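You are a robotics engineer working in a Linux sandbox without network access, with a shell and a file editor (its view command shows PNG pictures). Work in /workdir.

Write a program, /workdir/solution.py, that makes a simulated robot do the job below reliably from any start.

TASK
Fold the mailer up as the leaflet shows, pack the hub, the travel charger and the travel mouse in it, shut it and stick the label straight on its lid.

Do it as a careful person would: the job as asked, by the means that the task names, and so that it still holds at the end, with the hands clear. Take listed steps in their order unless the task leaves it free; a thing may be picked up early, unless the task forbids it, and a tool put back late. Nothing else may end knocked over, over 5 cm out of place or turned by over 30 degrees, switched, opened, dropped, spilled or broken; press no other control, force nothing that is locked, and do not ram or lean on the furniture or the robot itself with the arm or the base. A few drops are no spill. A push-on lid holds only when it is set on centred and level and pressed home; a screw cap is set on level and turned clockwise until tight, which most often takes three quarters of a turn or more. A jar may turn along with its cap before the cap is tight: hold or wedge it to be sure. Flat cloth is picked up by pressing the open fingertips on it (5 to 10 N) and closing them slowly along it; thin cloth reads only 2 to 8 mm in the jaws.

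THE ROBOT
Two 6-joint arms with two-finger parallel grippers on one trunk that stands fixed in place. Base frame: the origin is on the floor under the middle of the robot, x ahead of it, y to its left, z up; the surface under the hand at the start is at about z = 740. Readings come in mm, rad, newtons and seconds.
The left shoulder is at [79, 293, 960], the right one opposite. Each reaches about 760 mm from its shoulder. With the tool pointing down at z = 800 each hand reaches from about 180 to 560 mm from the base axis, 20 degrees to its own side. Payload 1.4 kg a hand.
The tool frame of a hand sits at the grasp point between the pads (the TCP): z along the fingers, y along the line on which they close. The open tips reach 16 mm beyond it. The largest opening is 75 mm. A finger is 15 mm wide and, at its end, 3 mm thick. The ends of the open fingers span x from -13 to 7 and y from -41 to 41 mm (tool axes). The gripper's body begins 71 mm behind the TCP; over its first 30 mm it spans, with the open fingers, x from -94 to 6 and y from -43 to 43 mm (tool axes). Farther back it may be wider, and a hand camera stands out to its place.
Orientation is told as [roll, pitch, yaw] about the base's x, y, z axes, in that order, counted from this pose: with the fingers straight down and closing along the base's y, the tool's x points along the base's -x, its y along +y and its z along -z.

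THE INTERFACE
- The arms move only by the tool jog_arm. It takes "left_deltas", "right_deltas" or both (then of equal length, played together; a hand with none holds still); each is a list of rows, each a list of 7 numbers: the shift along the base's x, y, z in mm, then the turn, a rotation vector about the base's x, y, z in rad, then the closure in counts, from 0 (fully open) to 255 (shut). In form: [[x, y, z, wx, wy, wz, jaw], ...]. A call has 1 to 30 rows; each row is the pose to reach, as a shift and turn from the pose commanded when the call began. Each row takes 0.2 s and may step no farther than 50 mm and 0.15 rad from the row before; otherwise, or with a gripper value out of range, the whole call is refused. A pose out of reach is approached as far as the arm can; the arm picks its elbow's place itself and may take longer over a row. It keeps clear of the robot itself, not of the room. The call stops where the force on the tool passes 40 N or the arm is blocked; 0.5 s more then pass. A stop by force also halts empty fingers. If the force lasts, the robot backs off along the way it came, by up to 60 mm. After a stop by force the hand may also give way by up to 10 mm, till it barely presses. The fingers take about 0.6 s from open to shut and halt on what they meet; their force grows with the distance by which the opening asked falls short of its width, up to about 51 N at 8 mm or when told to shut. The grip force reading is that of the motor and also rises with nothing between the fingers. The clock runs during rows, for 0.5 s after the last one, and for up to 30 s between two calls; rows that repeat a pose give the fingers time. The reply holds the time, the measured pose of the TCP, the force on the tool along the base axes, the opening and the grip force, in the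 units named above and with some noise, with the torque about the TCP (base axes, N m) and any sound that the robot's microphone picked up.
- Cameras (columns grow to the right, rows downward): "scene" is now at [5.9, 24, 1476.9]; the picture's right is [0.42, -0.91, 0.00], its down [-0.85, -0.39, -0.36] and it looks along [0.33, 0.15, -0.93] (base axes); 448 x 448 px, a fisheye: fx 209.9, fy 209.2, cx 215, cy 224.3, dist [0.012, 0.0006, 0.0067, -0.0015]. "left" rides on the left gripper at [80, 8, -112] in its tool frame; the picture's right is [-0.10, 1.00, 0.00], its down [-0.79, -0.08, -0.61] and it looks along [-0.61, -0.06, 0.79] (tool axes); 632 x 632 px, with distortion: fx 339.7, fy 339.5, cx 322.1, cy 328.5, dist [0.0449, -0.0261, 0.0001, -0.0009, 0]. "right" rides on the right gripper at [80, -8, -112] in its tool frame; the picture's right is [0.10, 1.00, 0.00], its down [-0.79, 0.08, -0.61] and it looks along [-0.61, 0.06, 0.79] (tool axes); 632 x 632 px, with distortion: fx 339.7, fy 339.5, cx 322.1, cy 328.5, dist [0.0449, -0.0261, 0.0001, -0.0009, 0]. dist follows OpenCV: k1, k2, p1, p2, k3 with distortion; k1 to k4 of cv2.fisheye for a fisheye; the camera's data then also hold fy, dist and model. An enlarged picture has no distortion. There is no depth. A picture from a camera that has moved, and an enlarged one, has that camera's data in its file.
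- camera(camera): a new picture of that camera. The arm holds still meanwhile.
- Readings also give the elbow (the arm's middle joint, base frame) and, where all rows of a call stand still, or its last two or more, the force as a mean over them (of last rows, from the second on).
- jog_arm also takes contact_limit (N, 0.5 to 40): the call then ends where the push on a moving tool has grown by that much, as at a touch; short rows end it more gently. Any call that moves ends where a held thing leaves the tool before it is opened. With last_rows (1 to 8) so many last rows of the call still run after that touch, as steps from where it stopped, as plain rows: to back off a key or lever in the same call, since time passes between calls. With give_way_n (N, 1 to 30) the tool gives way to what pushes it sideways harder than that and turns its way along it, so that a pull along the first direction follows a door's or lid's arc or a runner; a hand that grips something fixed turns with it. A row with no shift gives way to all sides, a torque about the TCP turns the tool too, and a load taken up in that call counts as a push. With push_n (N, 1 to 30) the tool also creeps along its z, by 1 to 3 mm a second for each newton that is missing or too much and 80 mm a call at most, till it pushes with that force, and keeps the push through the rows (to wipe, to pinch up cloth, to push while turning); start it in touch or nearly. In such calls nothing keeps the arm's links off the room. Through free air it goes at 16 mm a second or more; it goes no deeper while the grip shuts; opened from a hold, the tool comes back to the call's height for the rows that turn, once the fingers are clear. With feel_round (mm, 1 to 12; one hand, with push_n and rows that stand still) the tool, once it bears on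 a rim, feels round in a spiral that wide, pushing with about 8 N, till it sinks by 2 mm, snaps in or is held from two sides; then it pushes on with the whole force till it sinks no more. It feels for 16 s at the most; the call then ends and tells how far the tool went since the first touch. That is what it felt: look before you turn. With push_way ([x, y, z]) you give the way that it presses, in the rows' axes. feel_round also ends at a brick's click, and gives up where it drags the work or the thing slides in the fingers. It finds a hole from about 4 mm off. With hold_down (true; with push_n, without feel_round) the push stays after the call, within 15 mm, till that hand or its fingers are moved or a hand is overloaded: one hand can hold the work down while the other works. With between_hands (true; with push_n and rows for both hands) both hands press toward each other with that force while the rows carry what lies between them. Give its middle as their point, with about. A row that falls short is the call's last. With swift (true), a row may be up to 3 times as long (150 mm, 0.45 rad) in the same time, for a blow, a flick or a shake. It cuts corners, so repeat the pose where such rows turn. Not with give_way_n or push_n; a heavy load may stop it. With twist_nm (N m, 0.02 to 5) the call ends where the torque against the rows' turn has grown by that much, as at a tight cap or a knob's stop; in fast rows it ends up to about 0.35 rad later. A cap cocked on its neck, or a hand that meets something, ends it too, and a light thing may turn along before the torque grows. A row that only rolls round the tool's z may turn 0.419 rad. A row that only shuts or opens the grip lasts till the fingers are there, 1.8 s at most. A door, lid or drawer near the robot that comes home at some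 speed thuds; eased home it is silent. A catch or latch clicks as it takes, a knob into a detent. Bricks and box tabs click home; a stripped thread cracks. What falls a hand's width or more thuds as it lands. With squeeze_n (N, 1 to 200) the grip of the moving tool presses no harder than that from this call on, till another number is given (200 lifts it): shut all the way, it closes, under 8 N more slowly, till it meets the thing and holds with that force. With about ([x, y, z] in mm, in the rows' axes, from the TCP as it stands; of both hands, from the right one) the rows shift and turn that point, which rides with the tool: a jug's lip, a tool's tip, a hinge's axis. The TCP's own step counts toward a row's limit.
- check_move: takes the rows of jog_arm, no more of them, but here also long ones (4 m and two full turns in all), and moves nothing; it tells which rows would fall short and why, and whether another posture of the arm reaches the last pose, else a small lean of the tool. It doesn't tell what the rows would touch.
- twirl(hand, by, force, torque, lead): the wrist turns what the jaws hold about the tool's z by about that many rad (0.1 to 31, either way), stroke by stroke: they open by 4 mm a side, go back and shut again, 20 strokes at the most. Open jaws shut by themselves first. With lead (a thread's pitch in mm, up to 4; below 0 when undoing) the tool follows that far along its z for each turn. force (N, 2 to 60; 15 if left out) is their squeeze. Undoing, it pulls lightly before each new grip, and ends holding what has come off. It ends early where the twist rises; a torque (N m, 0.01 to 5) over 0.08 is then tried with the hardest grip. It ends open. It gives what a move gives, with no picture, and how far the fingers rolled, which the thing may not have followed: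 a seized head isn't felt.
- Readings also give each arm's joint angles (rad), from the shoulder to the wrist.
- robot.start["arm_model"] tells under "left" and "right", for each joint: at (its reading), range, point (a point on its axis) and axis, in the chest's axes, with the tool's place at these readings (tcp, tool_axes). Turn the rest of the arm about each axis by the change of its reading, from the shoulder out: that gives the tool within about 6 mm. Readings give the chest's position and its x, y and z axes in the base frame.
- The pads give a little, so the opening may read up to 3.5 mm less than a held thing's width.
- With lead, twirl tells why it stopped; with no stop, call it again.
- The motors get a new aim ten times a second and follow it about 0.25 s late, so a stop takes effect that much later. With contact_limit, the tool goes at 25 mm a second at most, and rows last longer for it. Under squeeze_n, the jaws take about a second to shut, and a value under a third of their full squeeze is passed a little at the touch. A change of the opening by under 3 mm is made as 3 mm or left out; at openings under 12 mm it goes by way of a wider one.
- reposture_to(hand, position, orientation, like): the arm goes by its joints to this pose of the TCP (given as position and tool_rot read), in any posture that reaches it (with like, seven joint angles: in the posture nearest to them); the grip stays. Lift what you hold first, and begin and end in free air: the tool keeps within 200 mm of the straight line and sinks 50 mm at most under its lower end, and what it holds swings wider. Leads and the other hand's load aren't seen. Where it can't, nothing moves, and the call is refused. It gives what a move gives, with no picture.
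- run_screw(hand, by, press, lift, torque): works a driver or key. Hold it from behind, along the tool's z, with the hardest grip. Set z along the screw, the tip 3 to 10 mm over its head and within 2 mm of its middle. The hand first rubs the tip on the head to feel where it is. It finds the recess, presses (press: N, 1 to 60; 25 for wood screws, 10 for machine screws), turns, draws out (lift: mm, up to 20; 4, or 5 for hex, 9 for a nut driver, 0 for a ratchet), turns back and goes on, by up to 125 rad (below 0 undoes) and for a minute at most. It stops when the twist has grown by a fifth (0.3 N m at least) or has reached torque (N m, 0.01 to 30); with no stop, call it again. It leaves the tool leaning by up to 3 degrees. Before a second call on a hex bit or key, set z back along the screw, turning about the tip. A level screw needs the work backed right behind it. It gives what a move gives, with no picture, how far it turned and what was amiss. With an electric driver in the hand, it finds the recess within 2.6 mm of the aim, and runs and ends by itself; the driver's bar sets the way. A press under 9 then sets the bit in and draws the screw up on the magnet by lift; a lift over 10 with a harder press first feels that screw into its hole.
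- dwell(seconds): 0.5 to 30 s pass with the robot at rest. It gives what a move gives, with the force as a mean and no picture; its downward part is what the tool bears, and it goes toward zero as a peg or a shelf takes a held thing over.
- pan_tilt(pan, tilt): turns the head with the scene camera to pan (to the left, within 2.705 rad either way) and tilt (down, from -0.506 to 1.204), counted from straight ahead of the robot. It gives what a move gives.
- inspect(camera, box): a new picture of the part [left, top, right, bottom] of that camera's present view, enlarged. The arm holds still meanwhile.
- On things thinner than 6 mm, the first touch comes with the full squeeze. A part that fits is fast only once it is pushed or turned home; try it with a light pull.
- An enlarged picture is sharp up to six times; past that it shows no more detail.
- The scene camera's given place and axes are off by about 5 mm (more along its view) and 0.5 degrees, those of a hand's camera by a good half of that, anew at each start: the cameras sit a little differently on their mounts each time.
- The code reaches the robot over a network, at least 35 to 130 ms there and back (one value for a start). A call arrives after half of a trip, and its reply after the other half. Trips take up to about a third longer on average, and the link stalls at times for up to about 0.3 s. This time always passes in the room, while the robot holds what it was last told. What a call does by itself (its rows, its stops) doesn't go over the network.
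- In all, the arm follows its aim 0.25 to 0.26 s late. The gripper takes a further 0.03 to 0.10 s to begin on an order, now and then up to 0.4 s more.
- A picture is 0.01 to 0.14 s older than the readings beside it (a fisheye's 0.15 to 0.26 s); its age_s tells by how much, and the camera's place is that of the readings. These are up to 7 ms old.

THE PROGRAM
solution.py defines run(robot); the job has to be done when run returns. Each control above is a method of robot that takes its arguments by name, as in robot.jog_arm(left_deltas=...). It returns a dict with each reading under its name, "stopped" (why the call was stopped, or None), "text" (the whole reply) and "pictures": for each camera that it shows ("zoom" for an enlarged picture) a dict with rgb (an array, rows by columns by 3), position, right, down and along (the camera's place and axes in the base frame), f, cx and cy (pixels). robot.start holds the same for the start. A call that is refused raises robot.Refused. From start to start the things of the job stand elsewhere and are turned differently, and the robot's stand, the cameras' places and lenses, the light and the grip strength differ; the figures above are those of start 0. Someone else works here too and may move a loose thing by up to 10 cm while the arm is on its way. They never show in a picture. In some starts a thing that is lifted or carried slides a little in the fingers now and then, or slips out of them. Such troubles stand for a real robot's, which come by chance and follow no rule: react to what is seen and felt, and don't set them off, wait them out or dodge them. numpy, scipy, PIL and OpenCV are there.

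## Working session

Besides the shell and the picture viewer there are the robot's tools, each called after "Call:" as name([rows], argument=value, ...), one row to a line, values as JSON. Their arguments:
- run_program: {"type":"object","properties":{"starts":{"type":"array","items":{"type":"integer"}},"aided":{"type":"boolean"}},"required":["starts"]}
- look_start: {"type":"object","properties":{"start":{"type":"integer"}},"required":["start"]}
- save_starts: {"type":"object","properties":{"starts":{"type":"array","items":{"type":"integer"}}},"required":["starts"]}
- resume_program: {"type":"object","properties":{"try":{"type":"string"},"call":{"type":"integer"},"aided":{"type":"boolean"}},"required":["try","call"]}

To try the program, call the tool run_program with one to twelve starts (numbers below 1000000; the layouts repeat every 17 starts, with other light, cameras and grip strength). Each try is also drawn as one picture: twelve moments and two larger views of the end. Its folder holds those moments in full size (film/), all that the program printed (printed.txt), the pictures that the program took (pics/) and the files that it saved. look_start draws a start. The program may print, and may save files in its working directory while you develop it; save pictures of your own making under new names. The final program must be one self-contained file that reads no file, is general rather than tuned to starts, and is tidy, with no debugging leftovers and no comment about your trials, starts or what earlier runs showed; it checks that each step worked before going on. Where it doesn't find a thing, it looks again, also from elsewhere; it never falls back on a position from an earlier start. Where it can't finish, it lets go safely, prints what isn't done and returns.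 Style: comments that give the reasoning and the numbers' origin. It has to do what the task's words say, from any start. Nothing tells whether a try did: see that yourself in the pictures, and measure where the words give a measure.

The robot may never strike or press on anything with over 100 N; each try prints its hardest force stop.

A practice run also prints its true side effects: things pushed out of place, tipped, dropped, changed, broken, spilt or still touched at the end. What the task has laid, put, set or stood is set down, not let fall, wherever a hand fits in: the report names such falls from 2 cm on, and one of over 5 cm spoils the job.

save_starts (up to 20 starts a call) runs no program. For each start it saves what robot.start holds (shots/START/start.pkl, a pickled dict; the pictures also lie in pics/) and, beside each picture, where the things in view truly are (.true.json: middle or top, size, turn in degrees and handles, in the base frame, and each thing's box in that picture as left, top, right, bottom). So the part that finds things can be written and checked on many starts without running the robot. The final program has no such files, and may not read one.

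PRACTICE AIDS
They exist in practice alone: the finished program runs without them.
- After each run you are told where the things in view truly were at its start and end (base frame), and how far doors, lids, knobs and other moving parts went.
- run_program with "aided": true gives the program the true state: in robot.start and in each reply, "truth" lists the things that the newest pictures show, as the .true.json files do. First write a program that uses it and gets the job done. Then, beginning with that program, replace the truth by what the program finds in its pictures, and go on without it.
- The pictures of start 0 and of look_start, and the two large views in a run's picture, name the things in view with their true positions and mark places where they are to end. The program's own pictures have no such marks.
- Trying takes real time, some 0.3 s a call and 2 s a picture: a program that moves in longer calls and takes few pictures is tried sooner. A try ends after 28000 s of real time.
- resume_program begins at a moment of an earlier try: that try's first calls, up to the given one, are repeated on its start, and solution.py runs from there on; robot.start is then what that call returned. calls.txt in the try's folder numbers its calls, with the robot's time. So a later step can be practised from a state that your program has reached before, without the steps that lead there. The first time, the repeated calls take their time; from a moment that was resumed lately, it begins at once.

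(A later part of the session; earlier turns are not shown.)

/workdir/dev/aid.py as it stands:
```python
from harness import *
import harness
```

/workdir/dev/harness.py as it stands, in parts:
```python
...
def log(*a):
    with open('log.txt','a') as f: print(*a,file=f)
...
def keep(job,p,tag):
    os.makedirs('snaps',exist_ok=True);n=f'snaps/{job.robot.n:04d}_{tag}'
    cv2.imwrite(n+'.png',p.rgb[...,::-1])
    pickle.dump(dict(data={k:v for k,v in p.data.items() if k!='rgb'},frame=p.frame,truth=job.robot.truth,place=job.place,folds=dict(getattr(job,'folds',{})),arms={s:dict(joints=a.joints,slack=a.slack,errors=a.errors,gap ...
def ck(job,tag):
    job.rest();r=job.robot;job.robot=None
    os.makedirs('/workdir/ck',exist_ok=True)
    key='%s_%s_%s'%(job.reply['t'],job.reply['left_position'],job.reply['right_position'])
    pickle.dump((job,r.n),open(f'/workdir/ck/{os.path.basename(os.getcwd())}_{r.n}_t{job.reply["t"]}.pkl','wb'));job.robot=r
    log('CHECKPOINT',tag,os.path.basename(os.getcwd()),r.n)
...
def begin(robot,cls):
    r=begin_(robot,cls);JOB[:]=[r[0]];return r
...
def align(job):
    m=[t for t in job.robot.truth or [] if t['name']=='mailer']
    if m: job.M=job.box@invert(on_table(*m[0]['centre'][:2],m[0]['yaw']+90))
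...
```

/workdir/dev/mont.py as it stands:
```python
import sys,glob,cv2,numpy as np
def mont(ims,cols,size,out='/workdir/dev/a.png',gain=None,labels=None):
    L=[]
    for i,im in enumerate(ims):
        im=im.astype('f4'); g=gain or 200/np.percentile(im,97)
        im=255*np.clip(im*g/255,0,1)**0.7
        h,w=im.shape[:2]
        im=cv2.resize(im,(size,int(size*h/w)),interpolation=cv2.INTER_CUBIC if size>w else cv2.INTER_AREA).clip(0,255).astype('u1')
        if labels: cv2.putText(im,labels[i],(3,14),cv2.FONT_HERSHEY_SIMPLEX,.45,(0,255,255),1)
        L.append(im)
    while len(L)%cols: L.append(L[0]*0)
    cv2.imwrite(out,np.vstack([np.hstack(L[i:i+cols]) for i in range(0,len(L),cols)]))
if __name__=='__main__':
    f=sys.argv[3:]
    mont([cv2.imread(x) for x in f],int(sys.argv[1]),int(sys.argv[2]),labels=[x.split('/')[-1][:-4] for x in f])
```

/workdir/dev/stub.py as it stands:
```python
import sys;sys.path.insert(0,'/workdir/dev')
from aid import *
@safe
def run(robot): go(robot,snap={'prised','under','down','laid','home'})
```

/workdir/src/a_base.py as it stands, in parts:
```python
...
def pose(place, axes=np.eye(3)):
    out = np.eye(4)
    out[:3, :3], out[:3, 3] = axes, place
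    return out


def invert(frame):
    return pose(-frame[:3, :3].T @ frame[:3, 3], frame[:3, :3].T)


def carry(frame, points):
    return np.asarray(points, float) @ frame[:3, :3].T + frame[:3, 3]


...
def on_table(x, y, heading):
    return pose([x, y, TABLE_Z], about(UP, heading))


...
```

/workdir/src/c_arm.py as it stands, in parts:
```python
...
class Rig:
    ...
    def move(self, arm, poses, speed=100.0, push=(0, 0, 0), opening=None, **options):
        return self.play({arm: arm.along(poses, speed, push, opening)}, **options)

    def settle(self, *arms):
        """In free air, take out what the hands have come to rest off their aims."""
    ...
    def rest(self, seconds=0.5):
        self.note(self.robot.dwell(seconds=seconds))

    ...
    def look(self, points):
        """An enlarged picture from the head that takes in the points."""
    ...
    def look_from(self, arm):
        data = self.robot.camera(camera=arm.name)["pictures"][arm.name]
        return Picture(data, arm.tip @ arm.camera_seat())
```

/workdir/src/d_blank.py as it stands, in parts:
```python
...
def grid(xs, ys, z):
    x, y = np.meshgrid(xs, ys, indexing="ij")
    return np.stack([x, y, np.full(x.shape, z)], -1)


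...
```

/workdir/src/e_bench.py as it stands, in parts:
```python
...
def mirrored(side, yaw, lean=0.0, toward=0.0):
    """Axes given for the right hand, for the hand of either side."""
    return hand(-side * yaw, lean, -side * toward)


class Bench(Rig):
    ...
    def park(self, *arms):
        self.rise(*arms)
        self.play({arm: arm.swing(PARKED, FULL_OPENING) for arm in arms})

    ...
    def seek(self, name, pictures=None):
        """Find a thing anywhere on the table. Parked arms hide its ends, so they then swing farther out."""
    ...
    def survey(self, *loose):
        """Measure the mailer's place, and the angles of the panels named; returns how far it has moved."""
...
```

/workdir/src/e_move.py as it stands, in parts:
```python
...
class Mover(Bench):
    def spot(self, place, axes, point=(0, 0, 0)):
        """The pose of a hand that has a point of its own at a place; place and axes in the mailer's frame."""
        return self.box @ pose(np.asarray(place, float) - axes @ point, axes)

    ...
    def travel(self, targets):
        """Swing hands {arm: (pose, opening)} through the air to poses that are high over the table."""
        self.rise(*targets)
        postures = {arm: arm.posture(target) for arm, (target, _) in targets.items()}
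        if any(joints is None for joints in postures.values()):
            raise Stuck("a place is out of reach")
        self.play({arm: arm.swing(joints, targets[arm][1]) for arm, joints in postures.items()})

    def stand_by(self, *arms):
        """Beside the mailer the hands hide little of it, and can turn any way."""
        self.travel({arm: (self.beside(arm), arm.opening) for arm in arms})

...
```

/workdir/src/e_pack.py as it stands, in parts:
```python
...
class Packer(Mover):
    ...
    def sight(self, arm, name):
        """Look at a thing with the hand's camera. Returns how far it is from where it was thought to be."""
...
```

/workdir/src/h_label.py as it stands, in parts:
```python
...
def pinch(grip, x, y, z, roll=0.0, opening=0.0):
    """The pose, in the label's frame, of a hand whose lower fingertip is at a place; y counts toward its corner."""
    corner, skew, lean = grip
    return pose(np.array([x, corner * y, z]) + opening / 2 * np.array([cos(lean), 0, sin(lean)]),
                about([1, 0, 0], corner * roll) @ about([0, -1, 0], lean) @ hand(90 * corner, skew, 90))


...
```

View /workdir/dev/a.png

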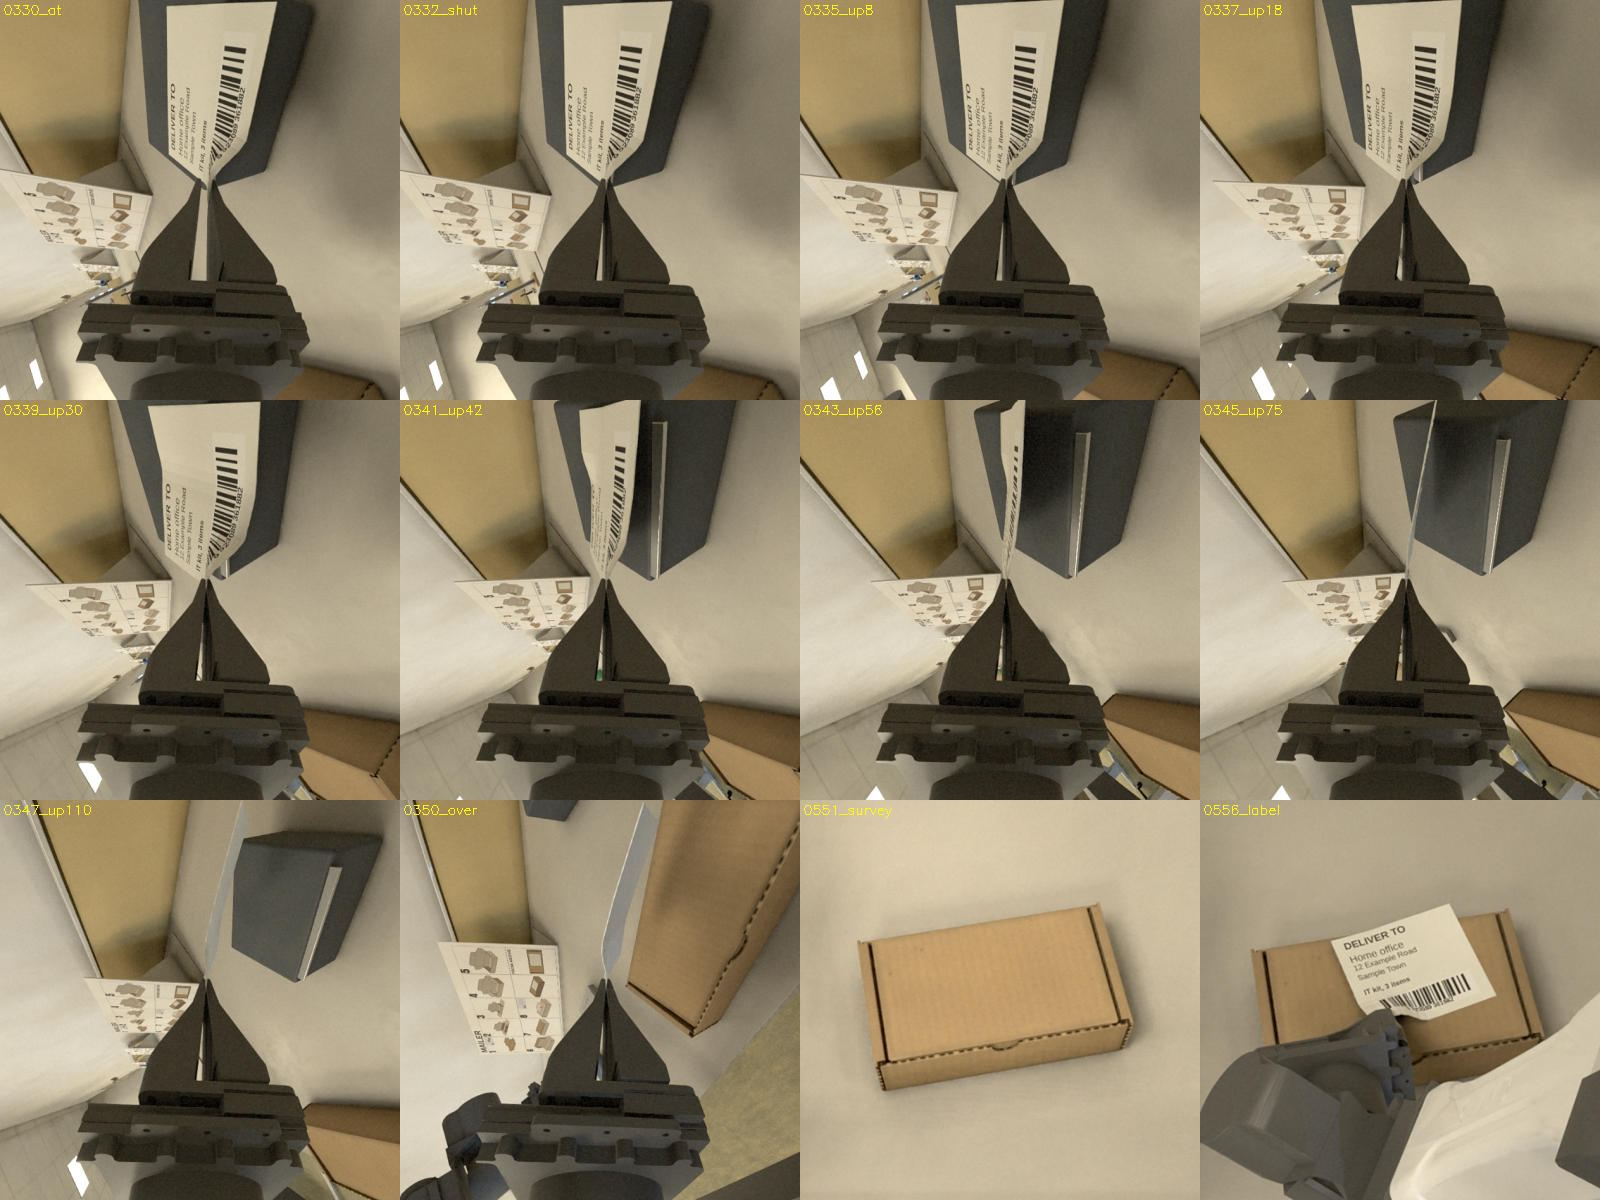

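```bash
cd /workdir && cat src/g_shut.py | sed -n 75,126p; grep -n "def mirrored" -A6 src/*.py; grep -n "def stroke" -A8 src/*.py;  grep -n "def brownness" -A12 src/*.py; grep -n "def let_go" -A8 src/*.py
```

```text
        trace(self, "above")
        way = [(ajar + 3, 80), *((lid, 88) for lid in (5, 20, 35) if lid > ajar + 8), (48, 92)]
        if passed := lower(*way):
            self.move(backer, [backer.aim], push=2.5 * self.box[:3, :3] @ out)
            lower((54, 102), (57, 113), (63, 113), (72, 108))
            for x, z, lean, push in [(-54, 64, 20, (1.5, 0, -6)), (-60, 64, 8, (0, 0, -7)), (-64, 63, -5, (0, 0, -12))]:
                self.lead(arm, out, axes, [((x, 0, z), lean, 43)], 50, push)
                trace(self, "rolled", arm, backer)
            self.rest(9)
            trace(self, "home", *self.arms.values())
            self.folds = {**self.folds, "tuck": 90, "lid": 90}
        else:
            self.lead(arm, out, axes, [astride(25, 85), astride(ajar + 10, 64, 12), astride(ajar + 5, 64, 28)], 100)
            self.folds = {**self.folds, ("wing", LEFT): 80, ("wing", RIGHT): 80}
        self.move(backer, [backer.tip, self.spot((85, 20, 35), behind), self.spot((85, 190, 90), behind)], 150)
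        self.unhold(arm)
        self.let_go(arm, 43)
        self.stand_by(backer)
        trace(self, "free")
        self.expect(passed, "a wing catches on a side wall")

    def fold_flaps(self, goal):
        """Step 6 of the leaflet: the lid's wings and its tuck flap. Only what isn't yet bent far enough is worked on."""
        for side in SIDES * 2:
            arm, holder = self.arms[side], self.arms[-side]
            wing, tuck = self.folds.get(("wing", side), 0) < 85, side == RIGHT and self.folds.get("tuck", 0) < 35
            if wing or tuck:
                self.grip_front(holder, goal)
                if wing:
                    self.fold_wing(arm)
                if tuck:
                    self.crease_tuck(arm)
                self.let_go(arm, 30, (0, side * 35, 5))
                self.let_go(holder)
                self.survey("lid", "tuck", ("wing", side))

    def shut(self, goal):
        """Step 7 of the leaflet."""
        if self.folds["lid"] < 45:
            self.fold_flaps(goal)
        self.tuck_in()
        self.survey()
        # From the head a half open lid has the same outline as a shut one, so a hand looks from the side.
        arm = self.arms[LEFT]
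        self.park(self.arms[RIGHT])
        self.travel({arm: (self.spot((0, 200, 130), mirrored(LEFT, 90, 25, 90)), FULL_OPENING)})
        self.rest()
        picture = self.look_from(arm)
        brown = brownness(picture, table_colour(picture, placed(self.place, rectangle(-90, 90, -200, 150))))
        self.folds = fit_mailer(picture, brown, self.place, self.folds, ["lid"])[1]
        trace(self, "shut", picture, self.folds["lid"])
        self.expect(self.folds["lid"] > 82, "the lid doesn't stay shut")
src/e_bench.py:10:def mirrored(side, yaw, lean=0.0, toward=0.0):
src/e_bench.py-11-    """Axes given for the right hand, for the hand of either side."""
src/e_bench.py-12-    return hand(-side * yaw, lean, -side * toward)
src/e_bench.py-13-
src/e_bench.py-14-
src/e_bench.py-15-class Bench(Rig):
src/e_bench.py-16-    """Gauging the arms, and keeping track of what lies where."""
src/f_fold.py:42:    def stroke(self, arm, steps, speed=100.0, push=(0, 0, 0)):
src/f_fold.py-43-        """Lead the shut fingers' ends through steps (place, axes)."""
src/f_fold.py-44-        return self.move(arm, [self.spot(*step) for step in steps], speed, np.asarray(push, float) @ self.box[:3, :3].T, 0)
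src/f_fold.py-45-
src/f_fold.py-46-    def reach_under(self, arm):
src/f_fold.py-47-        place, axes = under_tuck(arm.side, 14, 0, -22)
src/f_fold.py-48-        self.stroke(arm, [((0, arm.side * 150, 150), mirrored(arm.side, 20, 30, 70)), (place + [-10, arm.side * 25, 80], axes),
src/f_fold.py-49-                          (place, axes), under_tuck(arm.side, 14, 0)], 170)
src/f_fold.py-50-
src/d_sight.py:146:def brownness(picture, ground, edge=None, arms=()):
src/d_sight.py-147-    """1 where a picture shows card, -1 where it doesn't, and 0 where an arm or a dark finger may hide some."""
src/d_sight.py-148-    image = colours(picture, 0.6) - ground
src/d_sight.py-149-    share = image[..., 1:] @ CARD_TINT / (CARD_TINT @ CARD_TINT)
src/d_sight.py-150-    # Card seen at a grazing angle keeps only 0.4 of its tint, so an edge lies at half of what is near.
src/d_sight.py-151-    half = np.clip(cv2.blur(cv2.dilate(share, np.ones((7, 7))), (5, 5)) / 2, 0.2, 0.5)
src/d_sight.py-152-    brown = np.where(share > 2.5, -1, np.clip(2 * share / half - 2, -1, 1))     # beyond 2.5 it is orange
src/d_sight.py-153-    hidden = cv2.dilate(((image[..., 0] < -0.75) & (share < 0.1)).astype(np.uint8), np.ones((5, 5)))
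src/d_sight.py-154-    for middle, radius in (ball for arm in arms for ball in arm_balls(arm)):
src/d_sight.py-155-        depth = carry(invert(picture.frame), middle)[2]
src/d_sight.py-156-        cv2.circle(hidden, picture.pixels(middle).astype(int).tolist(), int(picture.data["f"] * radius / depth), 1, -1)
src/d_sight.py-157-    if edge:                            # the room's floor, beyond the table's edge, is brownish too
src/d_sight.py-158-        beyond = np.c_[rectangle(100, edge + 3, -600, 600), [TABLE_Z] * 4]
src/f_fold.py:232:    def let_go(self, arm, opening=30, away=(0, 0, 55)):
src/f_fold.py-233-        here = arm.tip
src/f_fold.py-234-        self.move(arm, [here, here, here, pose(self.box[:3, :3] @ away) @ here], 120, opening=[arm.opening, opening, opening, opening])
src/f_fold.py-235-        self.move(arm, [self.beside(arm)], 200)
src/f_fold.py-236-
src/f_fold.py-237-    def side_steps(self, side, angles):
src/f_fold.py-238-        steps, out = [], PANELS["outer", side][2]
src/f_fold.py-239-        for outer in angles:
src/f_fold.py-240-            give = min(outer / 3, 10)
```

```bash
cd /workdir && sed -n 1,125p src/d_sight.py; grep -n "def sight" -A16 src/e_*.py; grep -n "def seek" -A18 src/e_bench.py
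```

```text
# ---------------------------------------------------------------- the things on the table

# Length, width, heights of the rim that faces the camera and of the far one, and how square the
# outline is (2 would be an ellipse); then light and the two tints over those of the table.
LOOKS = {
    "hub": (105, 34, 2, 17, 50, (-0.03, -0.08, -0.03)),
    "travel charger": (64, 44, 2, 19, 50, (0.35, -0.04, -0.02)),
    "travel mouse": (95, 55, 10, 10, 2.5, (-0.70, -0.48, -0.18)),
    "label": (91, 102, 75, 75, 50, (0.44, -0.04, -0.02))}
FEEDER = rectangle(-46, 98, -60, 60)        # with the label on it, from the label's middle
GOODS = ("hub", "travel charger", "travel mouse")
GOODS_HEIGHT = 23.0
LOW, TALL = 45.0, 82.0              # heights allowed for a small thing that has to stay, and for a large one
SURE, LIKELY = 0.35, 0.22           # a thing in plain view has a likeness of 0.4 to 0.7


def footprint(name, place, margin=0.0):
    x, y = np.array(LOOKS[name][:2]) / 2 + margin
    return placed(place, rectangle(-x, x, -y, y))


def colours(picture, blur=0.8):
    logs = picture.logs(blur)
    return np.dstack([logs[..., 1], tints(logs)])


def disc(radius):
    return cv2.getStructuringElement(cv2.MORPH_ELLIPSE, (2 * int(radius / CELL) + 1,) * 2)


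def cells(points):
    """The indices of the table's map for points."""
    at = ((np.asarray(points)[..., :2] - [MAP_X[0], MAP_Y[0]]) / CELL).round().astype(int)
    return tuple(np.moveaxis(at.clip(0, [len(MAP_X) - 1, len(MAP_Y) - 1]), -1, 0))


def patch(corners):
    """The cells of the map within a polygon."""
    return cv2.fillPoly(np.zeros((len(MAP_X), len(MAP_Y)), np.uint8), [np.int32(np.c_[cells(corners)[::-1]])], 1)


def placed(places, points):
    """Points (x, y) of a thing, for each of many places (x, y, heading) of it."""
    places = np.asarray(places, float)[..., None, :]
    x, y, c, s = *np.transpose(points)[:2], cos(places[..., 2]), sin(places[..., 2])
    return np.stack([places[..., 0] + c * x - s * y, places[..., 1] + s * x + c * y], -1)


def likeness(picture, image, look, spread, places, probe):
    """From 0 to 1 for each place: has it the thing's colour, with a step within probe mm of all four sides?"""
    length, width, low, high, power, colour = look

    def at(points, z):
        flat = placed(places, points)
        return np.nan_to_num(picture.sample(image, np.dstack([flat, TABLE_Z + z + 0 * flat[..., 0]])), nan=9)
    t = np.linspace(-0.8, 0.8, 8)
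    bulge = (1 - abs(t) ** power) ** (1 / power)
    rim = np.r_[np.c_[bulge, t], np.c_[-bulge, t], np.c_[t, bulge], np.c_[t, -bulge]] * [length / 2, width / 2]
    out = np.repeat([(1, 0), (-1, 0), (0, 1), (0, -1)], 8, 0)
    facing = np.sum((picture.frame[:2, 3] - placed(places, rim)) * placed(places * [0, 0, 1], out), -1) > 0
    outmost, sides = np.where(facing, low, high), 0
    for z, share in ((outmost, 0.6), (high, 0.4)):
        step = (at(rim + probe * out, z) - at(rim - probe * out, z)).clip(-1, 1)
        step /= np.linalg.norm(step, axis=-1, keepdims=True) + (0.3 if low > 50 else 0.12)
        # Along a true side the steps are alike, so they are averaged with their signs.
        sides += share * np.linalg.norm(step.reshape(-1, 8, 4, 3).mean(2), axis=-1)
    inside = at(np.r_[0.35 * rim[::4], 0.75 * rim[1::3]], high)
    off = np.sum(((inside - colour) / spread) ** 2, -1)
    near, far = at(rim + 10 * out, outmost), at(rim + 16 * out, outmost)
    # Behind the label lies the black top of its feeder; round the goods the ground is plain.
    setting = far[:, :8, 0] < -0.5 if low > 50 else np.linalg.norm(near - far, axis=-1) < 0.2
    return sides.prod(1) ** 0.125 * np.exp(-off ** 2).mean(1) * setting.mean(1)


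def find_thing(picture, ground, look, spots, lenience=1.0):
    """The best likeness of a thing at or near the spots (x, y) in a picture, and its place."""
    image = (colours(picture) - ground).astype(np.float32)
    spread = lenience * ([0.3, 0.15, 0.07] + np.abs(look[5]) / 4)
    # Only spots of its colour are tried, and only those with an edge in every direction.
    rough = cv2.morphologyEx(image[..., 0], cv2.MORPH_GRADIENT, np.ones((5, 5)))
    tops = np.c_[spots, np.full(len(spots), TABLE_Z + look[3])][:, None]
    tops = tops[np.all(abs(picture.sample(cv2.blur(image, (9, 9)), tops)[:, 0] - look[5]) < spread, -1)]
    rays = np.arange(12, look[0] * 0.75, 2)[:, None] * [[[cos(a), sin(a), 0]] for a in range(0, 360, 60)]
    edged = picture.sample(rough, tops[:, None] + rays).max(-1) > 0.05
    spots = tops[edged.sum(1) >= 5, 0, :2]
    best = (0.0, None)
    if not len(spots):
        return best
    places = np.array([np.c_[spots, np.full(len(spots), heading)] for heading in range(-90, 90, 9)])
    scores = np.concatenate([likeness(picture, image, look, spread, row, 4.0) for row in places])
    around = np.mgrid[-2:3, -2:3, -2:3].reshape(3, -1).T
    for place in places.reshape(-1, 3)[np.argsort(-scores)[:4]]:
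        for step, probe in ((2.5, 2.5), (1.0, 1.5), (0.4, 1.2)):
            scores = likeness(picture, image, look, spread, place + step * around, probe)
            place = place + step * around[scores.argmax()]
        if scores.max() > best[0]:
            best = (scores.max(), place)
    return best


def map_table(pictures, blank):
    """The colour of the table, and the cells in which it is bare all the way to the blank."""
    points = grid(MAP_X, MAP_Y, TABLE_Z)
    layers = np.full(points.shape[:2] + (4,), np.nan, np.float32)
    for picture in pictures:
        image = colours(picture, 1.5)
        rough = cv2.morphologyEx(image[..., 0], cv2.MORPH_GRADIENT, np.ones((5, 5)))
        seen = picture.sample(np.dstack([image, rough]), points)
        layers = np.where(np.isnan(seen[..., :1]), layers, seen)
    ring = cv2.dilate(blank, disc(40)) > cv2.dilate(blank, disc(12))
    ground = np.nanmedian(layers[ring, :3], 0)
    plain = (layers[..., 3] < 0.09) & np.all(abs(layers[..., :3] - ground) < [0.6, 0.14, 0.07], -1)
    _, parts = cv2.connectedComponents(cv2.morphologyEx(plain.astype(np.uint8), cv2.MORPH_OPEN, disc(8)), connectivity=4)
    bare = np.isin(parts, parts[ring]) & (parts > 0)
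    return ground, bare.astype(np.uint8)


def find_edge(picture):
    """The x of the table's front edge from a hand's camera over it: the floor beyond is darker."""
    xs, y = np.arange(130, picture.frame[0, 3] + 10), picture.frame[1, 3]
    blue = picture.sample(picture.logs(), grid(xs, np.arange(y - 200, y + 200, 2.0), TABLE_Z))[..., 2]
    rise = np.nan_to_num(blue[2:] - blue[:-2]).clip(-0.4, 0.4).mean(1)
    return xs[rise.argmax() + 1] if rise.max() > 0.06 else None
src/e_pack.py:48:    def sight(self, arm, name):
src/e_pack.py-49-        """Look at a thing with the hand's camera. Returns how far it is from where it was thought to be."""
src/e_pack.py-50-        picture, place = self.look_from(arm), self.things[name]
src/e_pack.py-51-        ground = table_colour(picture, footprint(name, place, 22 + LOOKS[name][2] * 0.8))
src/e_pack.py-52-        score, found = find_thing(picture, ground, LOOKS[name], place[:2] + np.mgrid[-12:13:4, -12:13:4].reshape(2, -1).T, 1.6)
src/e_pack.py-53-        trace(self, "sight", picture, name, score, None if found is None else found - place)
src/e_pack.py-54-        if score < LIKELY:
src/e_pack.py-55-            return np.inf
src/e_pack.py-56-        # The slanted view errs by up to 7 mm and the head's by up to 5, each in its own way, so both count.
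src/e_pack.py-57-        self.things[name] = place + 0.65 * np.r_[found[:2] - place[:2], wrap(found[2] - place[2], 180)]
src/e_pack.py-58-        return np.linalg.norm(found[:2] - place[:2])
src/e_pack.py-59-
src/e_pack.py-60-    def holds(self, arm, name):
src/e_pack.py-61-        return -8 < arm.gap - LOOKS[name][1] < 8
src/e_pack.py-62-
src/e_pack.py-63-    def pick(self, name, packing):
src/e_pack.py-64-        """Take a thing up. Returns the hand and its lean, or None if that didn't work."""
141:    def seek(self, name, pictures=None):
142-        """Find a thing anywhere on the table. Parked arms hide its ends, so they then swing farther out."""
143-        best = (0.0, None)
144-        for swung in (0.0, -0.6, 0.4):
145-            if swung or pictures is None:
146-                self.rise(*self.arms.values())
147-                self.play({arm: arm.swing(PARKED + [swung, 0, 0, 0, 0, 0]) for arm in self.arms.values()})
148-                pictures = self.tiles()
149-            spots = self.spots[name == "label"]
150-            for other, place in self.things.items():
151-                if other != name:
152-                    spots = spots[np.linalg.norm(spots - place[:2], axis=1) > (70 if other == "label" else 30)]
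153-            best = max([best] + [find_thing(picture, self.ground, LOOKS[name], spots) for picture in pictures],
154-                       key=lambda found: found[0])
155-            if best[0] > SURE:
156-                break
157-        if best[0] < LIKELY:
158-            raise Stuck(f"the {name} can't be found")
159-        self.things[name] = best[1]
```

```bash
cd /workdir && cp solution.py dev/stub.py && cat > solution.py <<'E'
import sys;sys.path.insert(0,'/workdir/dev')
from aid import *
def lt(j,arm,tag):
    for t in j.robot.truth or []:
        if t['name']=='label':
            c=carry(j.M,t['centre']);log(tag,'label in hand',carry(invert(arm.tip),c),'box',carry(invert(j.box),c),{k:v for k,v in t.items() if k in('yaw','tilt','size','foot_top_z')},'F',arm.force.round(),arm.gap,'lag',j.lag(arm))
        if 'feeder' in t['name'] and tag in('pinched','p6'): log('   ',t['name'],t['centre'],t['yaw'])
@safe
def run(robot):
    self,_=begin(robot,Job)
    self.park(*self.arms.values());self.survey();align(self);self.seek("label");self.stand_by(self.arms[LEFT])
    grip=(1,0,55)
    arm, lean = self.arms[RIGHT], grip[2]
    def at(*step): return on_table(*self.things["label"]) @ pinch(grip, *step)
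    self.travel({arm: (at(-70, 41, 125, 0, 26), FULL_OPENING)})
    self.move(arm, [at(-65, 41, 100, 0, 26)] * 2)
    self.sight(arm, "label")
    self.move(arm, [at(-65, 41, 100, 0, 26), at(-62, 41, 66, 0, 26)], 100, opening=26)
    self.settle(arm)
    self.move(arm, [at(-38, 41, 66, 0, 26), at(-33, 41, 77, 0, 20), at(-28, 41, 83, 0, 6)], 40, opening=[26, 20, 6])
    x, z = LIP - 15 * sin(lean), 75 + 15 * cos(lean)
    self.move(arm, [at(x, 41, z)] * 2, opening=0, squeeze_n=7)
    keep(self,self.look_from(arm),'pinched');lt(self,arm,'pinched')
    self.move(arm, [at(x, 41, z)] * 5, opening=0, squeeze_n=30)
    keep(self,self.look_from(arm),'firm');lt(self,arm,'firm')
    for i,(up, ahead, y, roll) in enumerate([(8, 2, 41, 5), (18, 5, 38, 10), (30, 8, 32, 14), (42, 10, 24, 17), (56, 12, 15, 20), (75, 12, 5, 20),(100, 10, 0, 10)]):
        self.move(arm, [at(x + ahead, y, z + up, roll)], 40)
        keep(self,self.look(carry(on_table(*self.things['label']),grid([-90,90],[-90,90],100)).reshape(-1,3)),f'p{i}');lt(self,arm,f'p{i}')
    goal=np.array([0, LABEL_Y, 0])
    def at(slope, roll=0.0, above=0.0):
        return self.box @ pose(goal + (LID_Z + above) * UP) @ pinch(grip, 45.5 - 60.7 * cos(slope) - 15 * sin(lean), 41, 60.7 * sin(slope) + 15 * cos(lean), roll)
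    self.move(arm, [at(49, -6, 50), at(49, -6, 30)], 120);self.settle(arm)
    keep(self,self.look(carry(self.box, grid([-90, 90], [-130, 130], LID_Z+30)).reshape(-1, 3)),'hover');lt(self,arm,'hover')
    L=self.arms[LEFT]
    for k,(p,ax) in enumerate([((40,110,100),mirrored(LEFT,90,35,100)),((50,70,110),mirrored(LEFT,100,20,100)),((30,120,130),PRESSING),((70,60,100),mirrored(LEFT,120,25,110))]):
        try: self.move(L,[self.spot(p,ax)],150,opening=75);self.rest()
        except Stuck as e: log(e);continue
        keep(self,self.look_from(L),f'side{k}')
    keep(self,self.look_from(arm),'own')
    ck(self,'hover')
E
```

```text
(no output)
```

Call:
resume_program(try="090_start66", call=529, aided=true)

```text
start 66: the program ran to its end; ended at 992 s after 52 calls; force stops 0; side effects: kit label is still touched; picture: runs/091_start66/film.png
truly, at the start (base frame, mm): mailer middle [440.0, -98.0, 741.0], turned 162.0 degrees; hub middle [528.0, 287.0, 748.0], turned 153.0 degrees; mailer inside top [439.0, -102.0, 743.0], turned 162.0 degrees; travel charger middle [486.0, -411.0, 751.0], turned 11.0 degrees; travel mouse middle [326.0, 215.0, 752.0], turned -22.0 degrees; label middle [600.0, -354.0, 815.0], turned -86.0 degrees; mailer right inner wall middle [255.0, -38.0, 741.0], turned to 0.0 degrees (shut 90.0, open 0.0); mailer right front ear middle [347.0, 20.0, 741.0], turned to -0.0 degrees (shut 90.0, open 0.0); mailer right wall top middle [284.0, -48.0, 741.0], turned to 0.0 degrees (shut 90.0, open 0.0); mailer right outer wall middle [315.0, -58.0, 741.0], turned to -0.0 degrees (shut 90.0, open 0.0); mailer right back ear middle [296.0, -140.0, 741.0], turned to 0.0 degrees (shut 90.0, open 0.0); mailer front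 wall middle [466.0, -18.0, 741.0], turned to 0.0 degrees (shut 90.0, open 0.0); mailer tuck flap middle [364.0, -335.0, 741.0], turned to -0.0 degrees (shut 90.0, open 0.0); mailer back wall middle [414.0, -180.0, 741.0], turned to -0.0 degrees (shut 90.0, open 0.0); mailer right lid wing middle [281.0, -225.0, 741.0], turned to 0.0 degrees (shut 90.0, open 0.0); orange clip caddy middle [290.0, 350.0, 759.0], turned -84.0 degrees
truly, at the end (base frame, mm): mailer middle [368.0, -11.0, 741.0], turned -80.0 degrees; label middle [384.0, -30.0, 863.0], turned -86.0 degrees; mailer lid middle [368.0, -11.0, 799.0], turned to 87.8 degrees (shut 90.0, open 0.0); mailer left wall top middle [350.0, 87.0, 799.0], turned to 80.0 degrees (shut 90.0, open 0.0); mailer left back ear middle [381.0, 93.0, 768.0], turned to 89.5 degrees (shut 90.0, open 0.0); mailer back wall middle [423.0, -1.0, 770.0], turned to 91.3 degrees (shut 90.0, open 0.0); mailer left lid wing middle [351.0, 78.0, 778.0], turned to 92.3 degrees (shut 90.0, open 0.0); mailer left inner wall middle [351.0, 84.0, 772.0], turned to 99.1 degrees (shut 90.0, open 0.0); mailer left outer wall middle [349.0, 91.0, 770.0], turned to 89.6 degrees (shut 90.0, open 0.0); mailer tuck flap middle [315.0, -21.0, 775.0], turned to 91.7 degrees (shut 90.0, open 0.0); mailer front wall middle [312.0, -22.0, 770.0], turned to 89.1 degrees (shut 90.0, open 0.0); mailer left front ear middle [318.0, 81.0, 769.0], turned to 89.5 degrees (shut 90.0, open 0.0); mailer right wall top middle [386.0, -110.0, 799.0], turned to 81.1 degrees (shut 90.0, open 0.0); mailer right lid wing middle [384.0, -102.0, 778.0], turned to 91.2 degrees (shut 90.0, open 0.0); mailer right inner wall middle [385.0, -106.0, 772.0], turned to 98.1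 degrees (shut 90.0, open 0.0); mailer right outer wall middle [387.0, -113.0, 770.0], turned to 89.6 degrees (shut 90.0, open 0.0)
truly, parts that move: mailer right inner wall turns from 90 (shut) to 0 (open) degrees: 0 at the start, 0 to 109 on the way, 98.1 at the end; mailer right front ear turns from 90 (shut) to 0 (open) degrees: -0 at the start, -28 to 158.8 on the way, 89.5 at the end; mailer right wall top turns from 90 (shut) to 0 (open) degrees: 0 at the start, -0.1 to 99.3 on the way, 81.1 at the end; mailer right outer wall turns from 90 (shut) to 0 (open) degrees: -0 at the start, -0 to 90.5 on the way, 89.6 at the end; mailer right back ear turns from 90 (shut) to 0 (open) degrees: 0 at the start, -1 to 145.1 on the way, 89.5 at the end; mailer front wall turns from 90 (shut) to 0 (open) degrees: 0 at the start, -1.1 to 148.4 on the way, 89.1 at the end; mailer tuck flap turns from 90 (shut) to 0 (open) degrees: -0 at the start, -0.4 to 113.2 on the way, 91.7 at the end; mailer back wall turns from 90 (shut) to 0 (open) degrees: -0 at the start, -1.3 to 91.4 on the way, 91.3 at the end
```

```bash
cd /workdir && cut -c1-220 runs/091_start66/log.txt | grep -v survey; python3 dev/mont.py 4 400 runs/091_start66/snaps/*_{p1,p2,p3,p4,p5,p6,hover,side0,side1,side2,side3,own}.png
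```

```text
RESUMED /workdir/ck/090_start66_529_t941.2.pkl 941.2
[540] seek label (0.60,[ 589.9 -351.1    4.4]) err[-6.4 -1.4 -0.4]
[544] sight label 0.62 [-1.  -0.9  0.2] err[-7.4 -2.3 -0.2]
pinched label in hand [ 37.  -20.2  27.6] box [ 169.9 -378.2   84. ] {'size': [102.0, 91.0, 0.0], 'yaw': -86.0, 'tilt': 0, 'foot_top_z': [814.0, 833.0]} F [5. 0. 0.] 0.3 lag [-1.1  2.6  0.1]
    label feeder [637.0, -351.0, 777.0] -86.0
firm label in hand [ 37.1 -20.3  27.7] box [ 169.9 -378.2   84. ] {'size': [102.0, 91.0, 0.0], 'yaw': -86.0, 'tilt': 0, 'foot_top_z': [814.0, 833.0]} F [ 4. -1. -0.] 0.3 lag [-1.1  2.5  0.2]
p0 label in hand [ 38.2 -22.1  25.5] box [ 169.9 -378.2   86. ] {'size': [102.0, 91.0, 0.0], 'yaw': -86.0, 'tilt': 2, 'foot_top_z': [814.0, 837.0]} F [-0.  1. -2.] 0.3 lag [0.2 1.2 5.5]
p1 label in hand [ 34.9 -22.   25.5] box [ 169.9 -378.2   90. ] {'size': [102.0, 91.0, 0.0], 'yaw': -86.0, 'tilt': 10, 'foot_top_z': [814.0, 845.0]} F [-2.  1. -2.] 0.3 lag [3.1 1.3 8.1]
p2 label in hand [ 32.6 -20.3  26.7] box [ 169.7 -379.2   95. ] {'size': [102.0, 91.0, 0.0], 'yaw': -86.0, 'tilt': 23, 'foot_top_z': [814.0, 856.0]} F [-5.  1. -1.] 0.3 lag [ 5.7 -0.9 10.6]
p3 label in hand [ 34.5 -14.2  33.3] box [ 179.2 -389.   106. ] {'size': [102.0, 91.0, 0.0], 'yaw': -85.0, 'tilt': 29, 'foot_top_z': [815.0, 876.0]} F [-0.  0. -2.] 0.3 lag [-0.4  1.4  2.5]
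p4 label in hand [34.6 -6.7 34.7] box [ 178.  -395.9  114. ] {'size': [102.0, 91.0, 0.0], 'yaw': -86.0, 'tilt': 38, 'foot_top_z': [815.0, 892.0]} F [ 1.  1. -1.] 0.3 lag [-0.8  2.7  0.4]
p5 label in hand [35.7  4.6 33.9] box [ 170.8 -401.8  123. ] {'size': [102.0, 91.0, 0.0], 'yaw': -90.0, 'tilt': 51, 'foot_top_z': [815.0, 911.0]} F [-0.  0. -1.] 0.3 lag [-1.8  1.5  1.5]
p6 label in hand [37.2  6.9 34.4] box [ 165.8 -413.1  150. ] {'size': [102.0, 91.0, 0.0], 'yaw': -92.0, 'tilt': 50, 'foot_top_z': [846.0, 934.0]} F [-0.  0. -2.] 0.3 lag [-0.9  1.9  1.7]
    label feeder [637.0, -351.0, 777.0] -86.0
hover label in hand [39.3  8.7 28.5] box [ 12.5 -21.5 123. ] {'size': [102.0, 91.0, 0.0], 'yaw': -86.0, 'tilt': 46, 'foot_top_z': [828.0, 897.0]} F [-0. -2. -0.] 0.3 lag [-0.4  0.  -0.4]
CHECKPOINT hover 091_start66 581
```

View /workdir/dev/a.png

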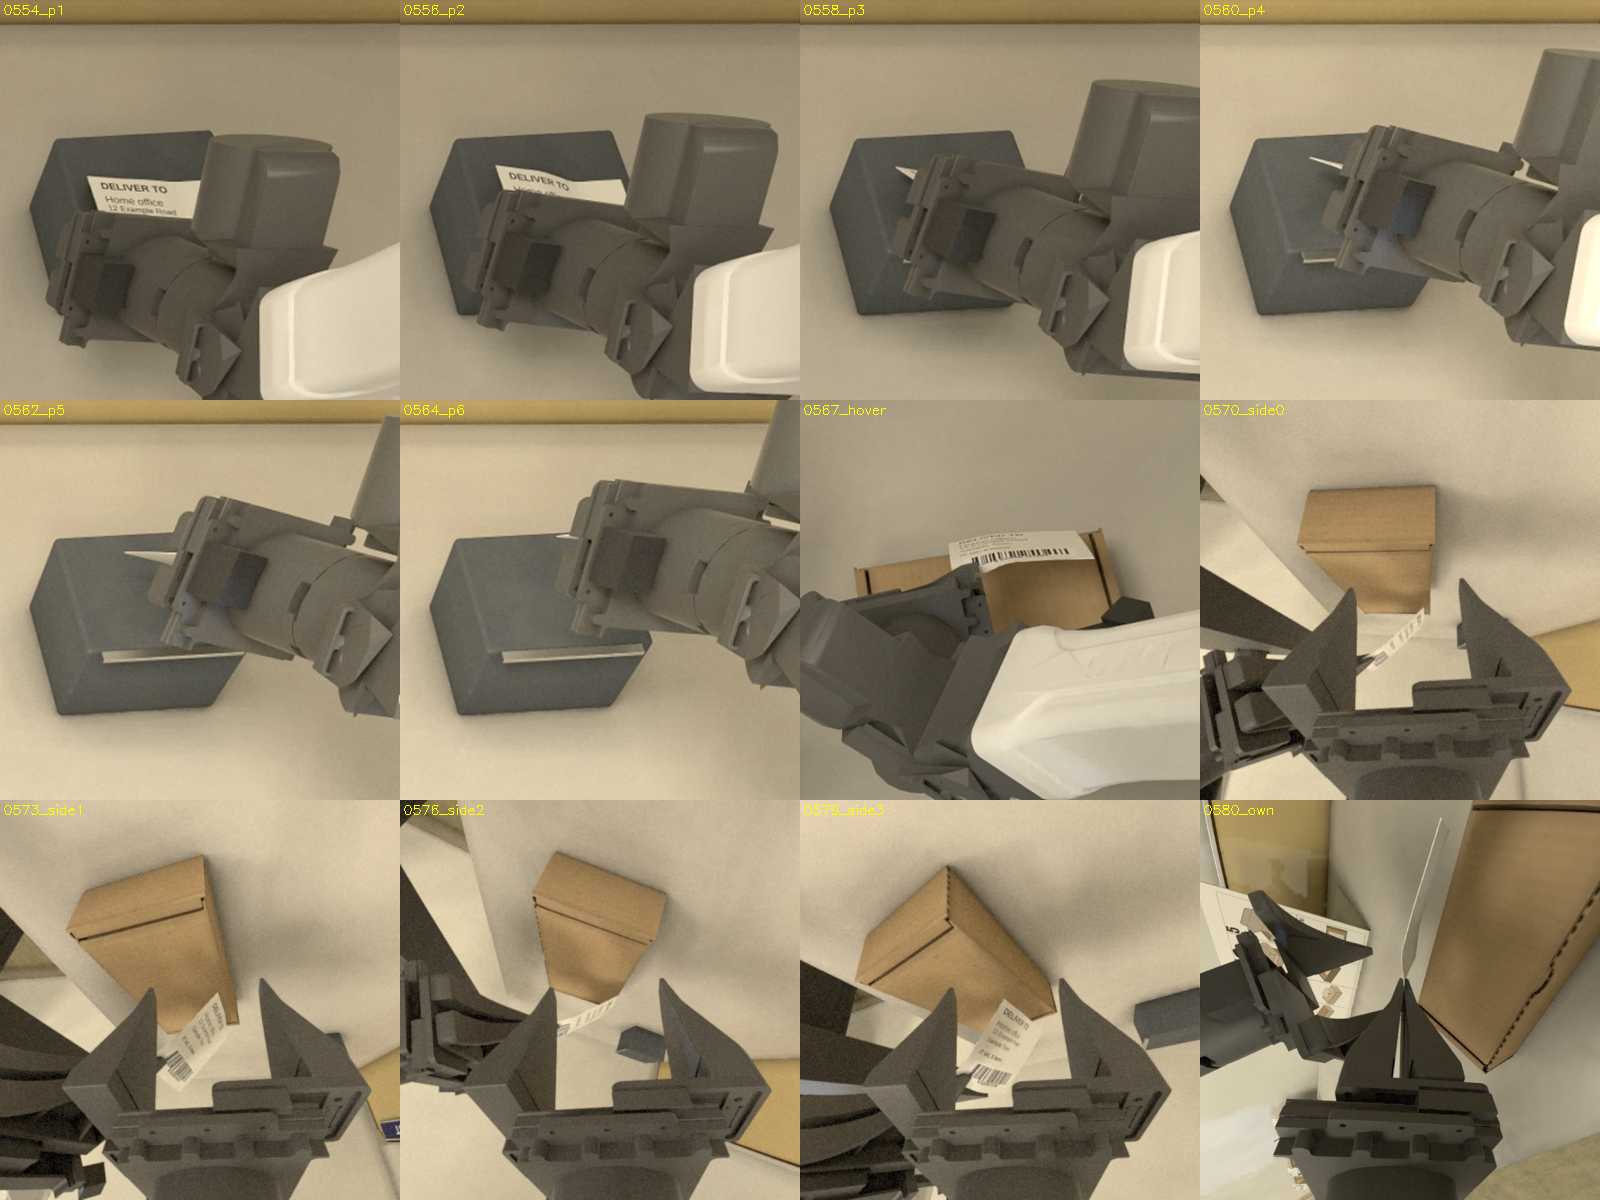

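```bash
cd /workdir && cat dev/maps.py | head -30; cat > dev/t40.py <<'E'
import sys,json,glob;sys.path.insert(0,'/workdir/dev')
from aid import *
for s in range(17):
    T={}
    for f in glob.glob(f'/workdir/shots/{s}/**/*.true.json',recursive=True):
        d=json.load(open(f));d=d if isinstance(d,list) else d.get('things',d)
        for t in d: T[t['name']]=t
    for f in sorted(glob.glob(f'/workdir/runs/*_start{s}/snaps/00[0-9][0-9]*.pkl'))[-60:]:
        if 'label' in T: break
        for t in pickle.load(open(f,'rb')).get('truth') or []: T.setdefault(t['name'],t)
    t=T.get('label');print(s,t and (t['centre'],t['yaw']+90))
E
python3 dev/t40.py
```

```text
from model import *
def job(s,run='*',n='*'):
    f=sorted(glob.glob(f'/workdir/ck/{run}_start{s}_{n}_*.pkl'),key=os.path.getmtime)[-1];return pickle.load(open(f,'rb'))[0]
def px(p): return np.int32(np.c_[cells(p)[::-1]])
def mapim(j,extra=(),needed=None):
    im=np.dstack([230-j.heights*2]*3).astype('u1').copy();im[MAP_X<j.edge]=(150,120,120)
    if needed is not None: im[...,0][needed>0]//=2
    cv2.fillPoly(im,[px(placed(j.place,OUTLINE))],(90,150,200))
    for n,p in j.things.items(): cv2.fillPoly(im,[px(footprint(n,p))],(200,80,0) if n!='label' else (255,255,255))
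    for p in extra: cv2.polylines(im,[px(p)],True,(0,0,200))
    return im[::-1,::-1].copy()
if __name__=='__main__':
    sheet([cv2.resize(mapim(job(s,sys.argv[1])),None,fx=1.3,fy=1.3) for s in sys.argv[2:]],3)
0 ([531.0, -356.0, 815.0], -15.0)
1 ([657.0, -173.0, 815.0], 38.0)
2 ([488.0, -443.0, 815.0], 19.0)
3 ([393.0, -411.0, 815.0], -22.0)
4 ([494.0, -256.0, 815.0], -29.0)
5 ([515.0, -237.0, 815.0], -7.0)
6 ([643.0, -379.0, 815.0], -28.0)
7 ([630.0, -369.0, 815.0], 3.0)
8 ([388.0, -397.0, 815.0], 9.0)
9 ([508.0, -458.0, 815.0], -31.0)
10 ([676.0, -366.0, 815.0], 17.0)
11 ([460.0, -405.0, 815.0], -28.0)
12 ([432.0, -462.0, 815.0], -12.0)
13 ([588.0, -209.0, 815.0], -34.0)
14 ([628.0, -420.0, 815.0], -6.0)
15 ([600.0, -354.0, 815.0], 4.0)
16 ([644.0, -365.0, 815.0], -32.0)
```

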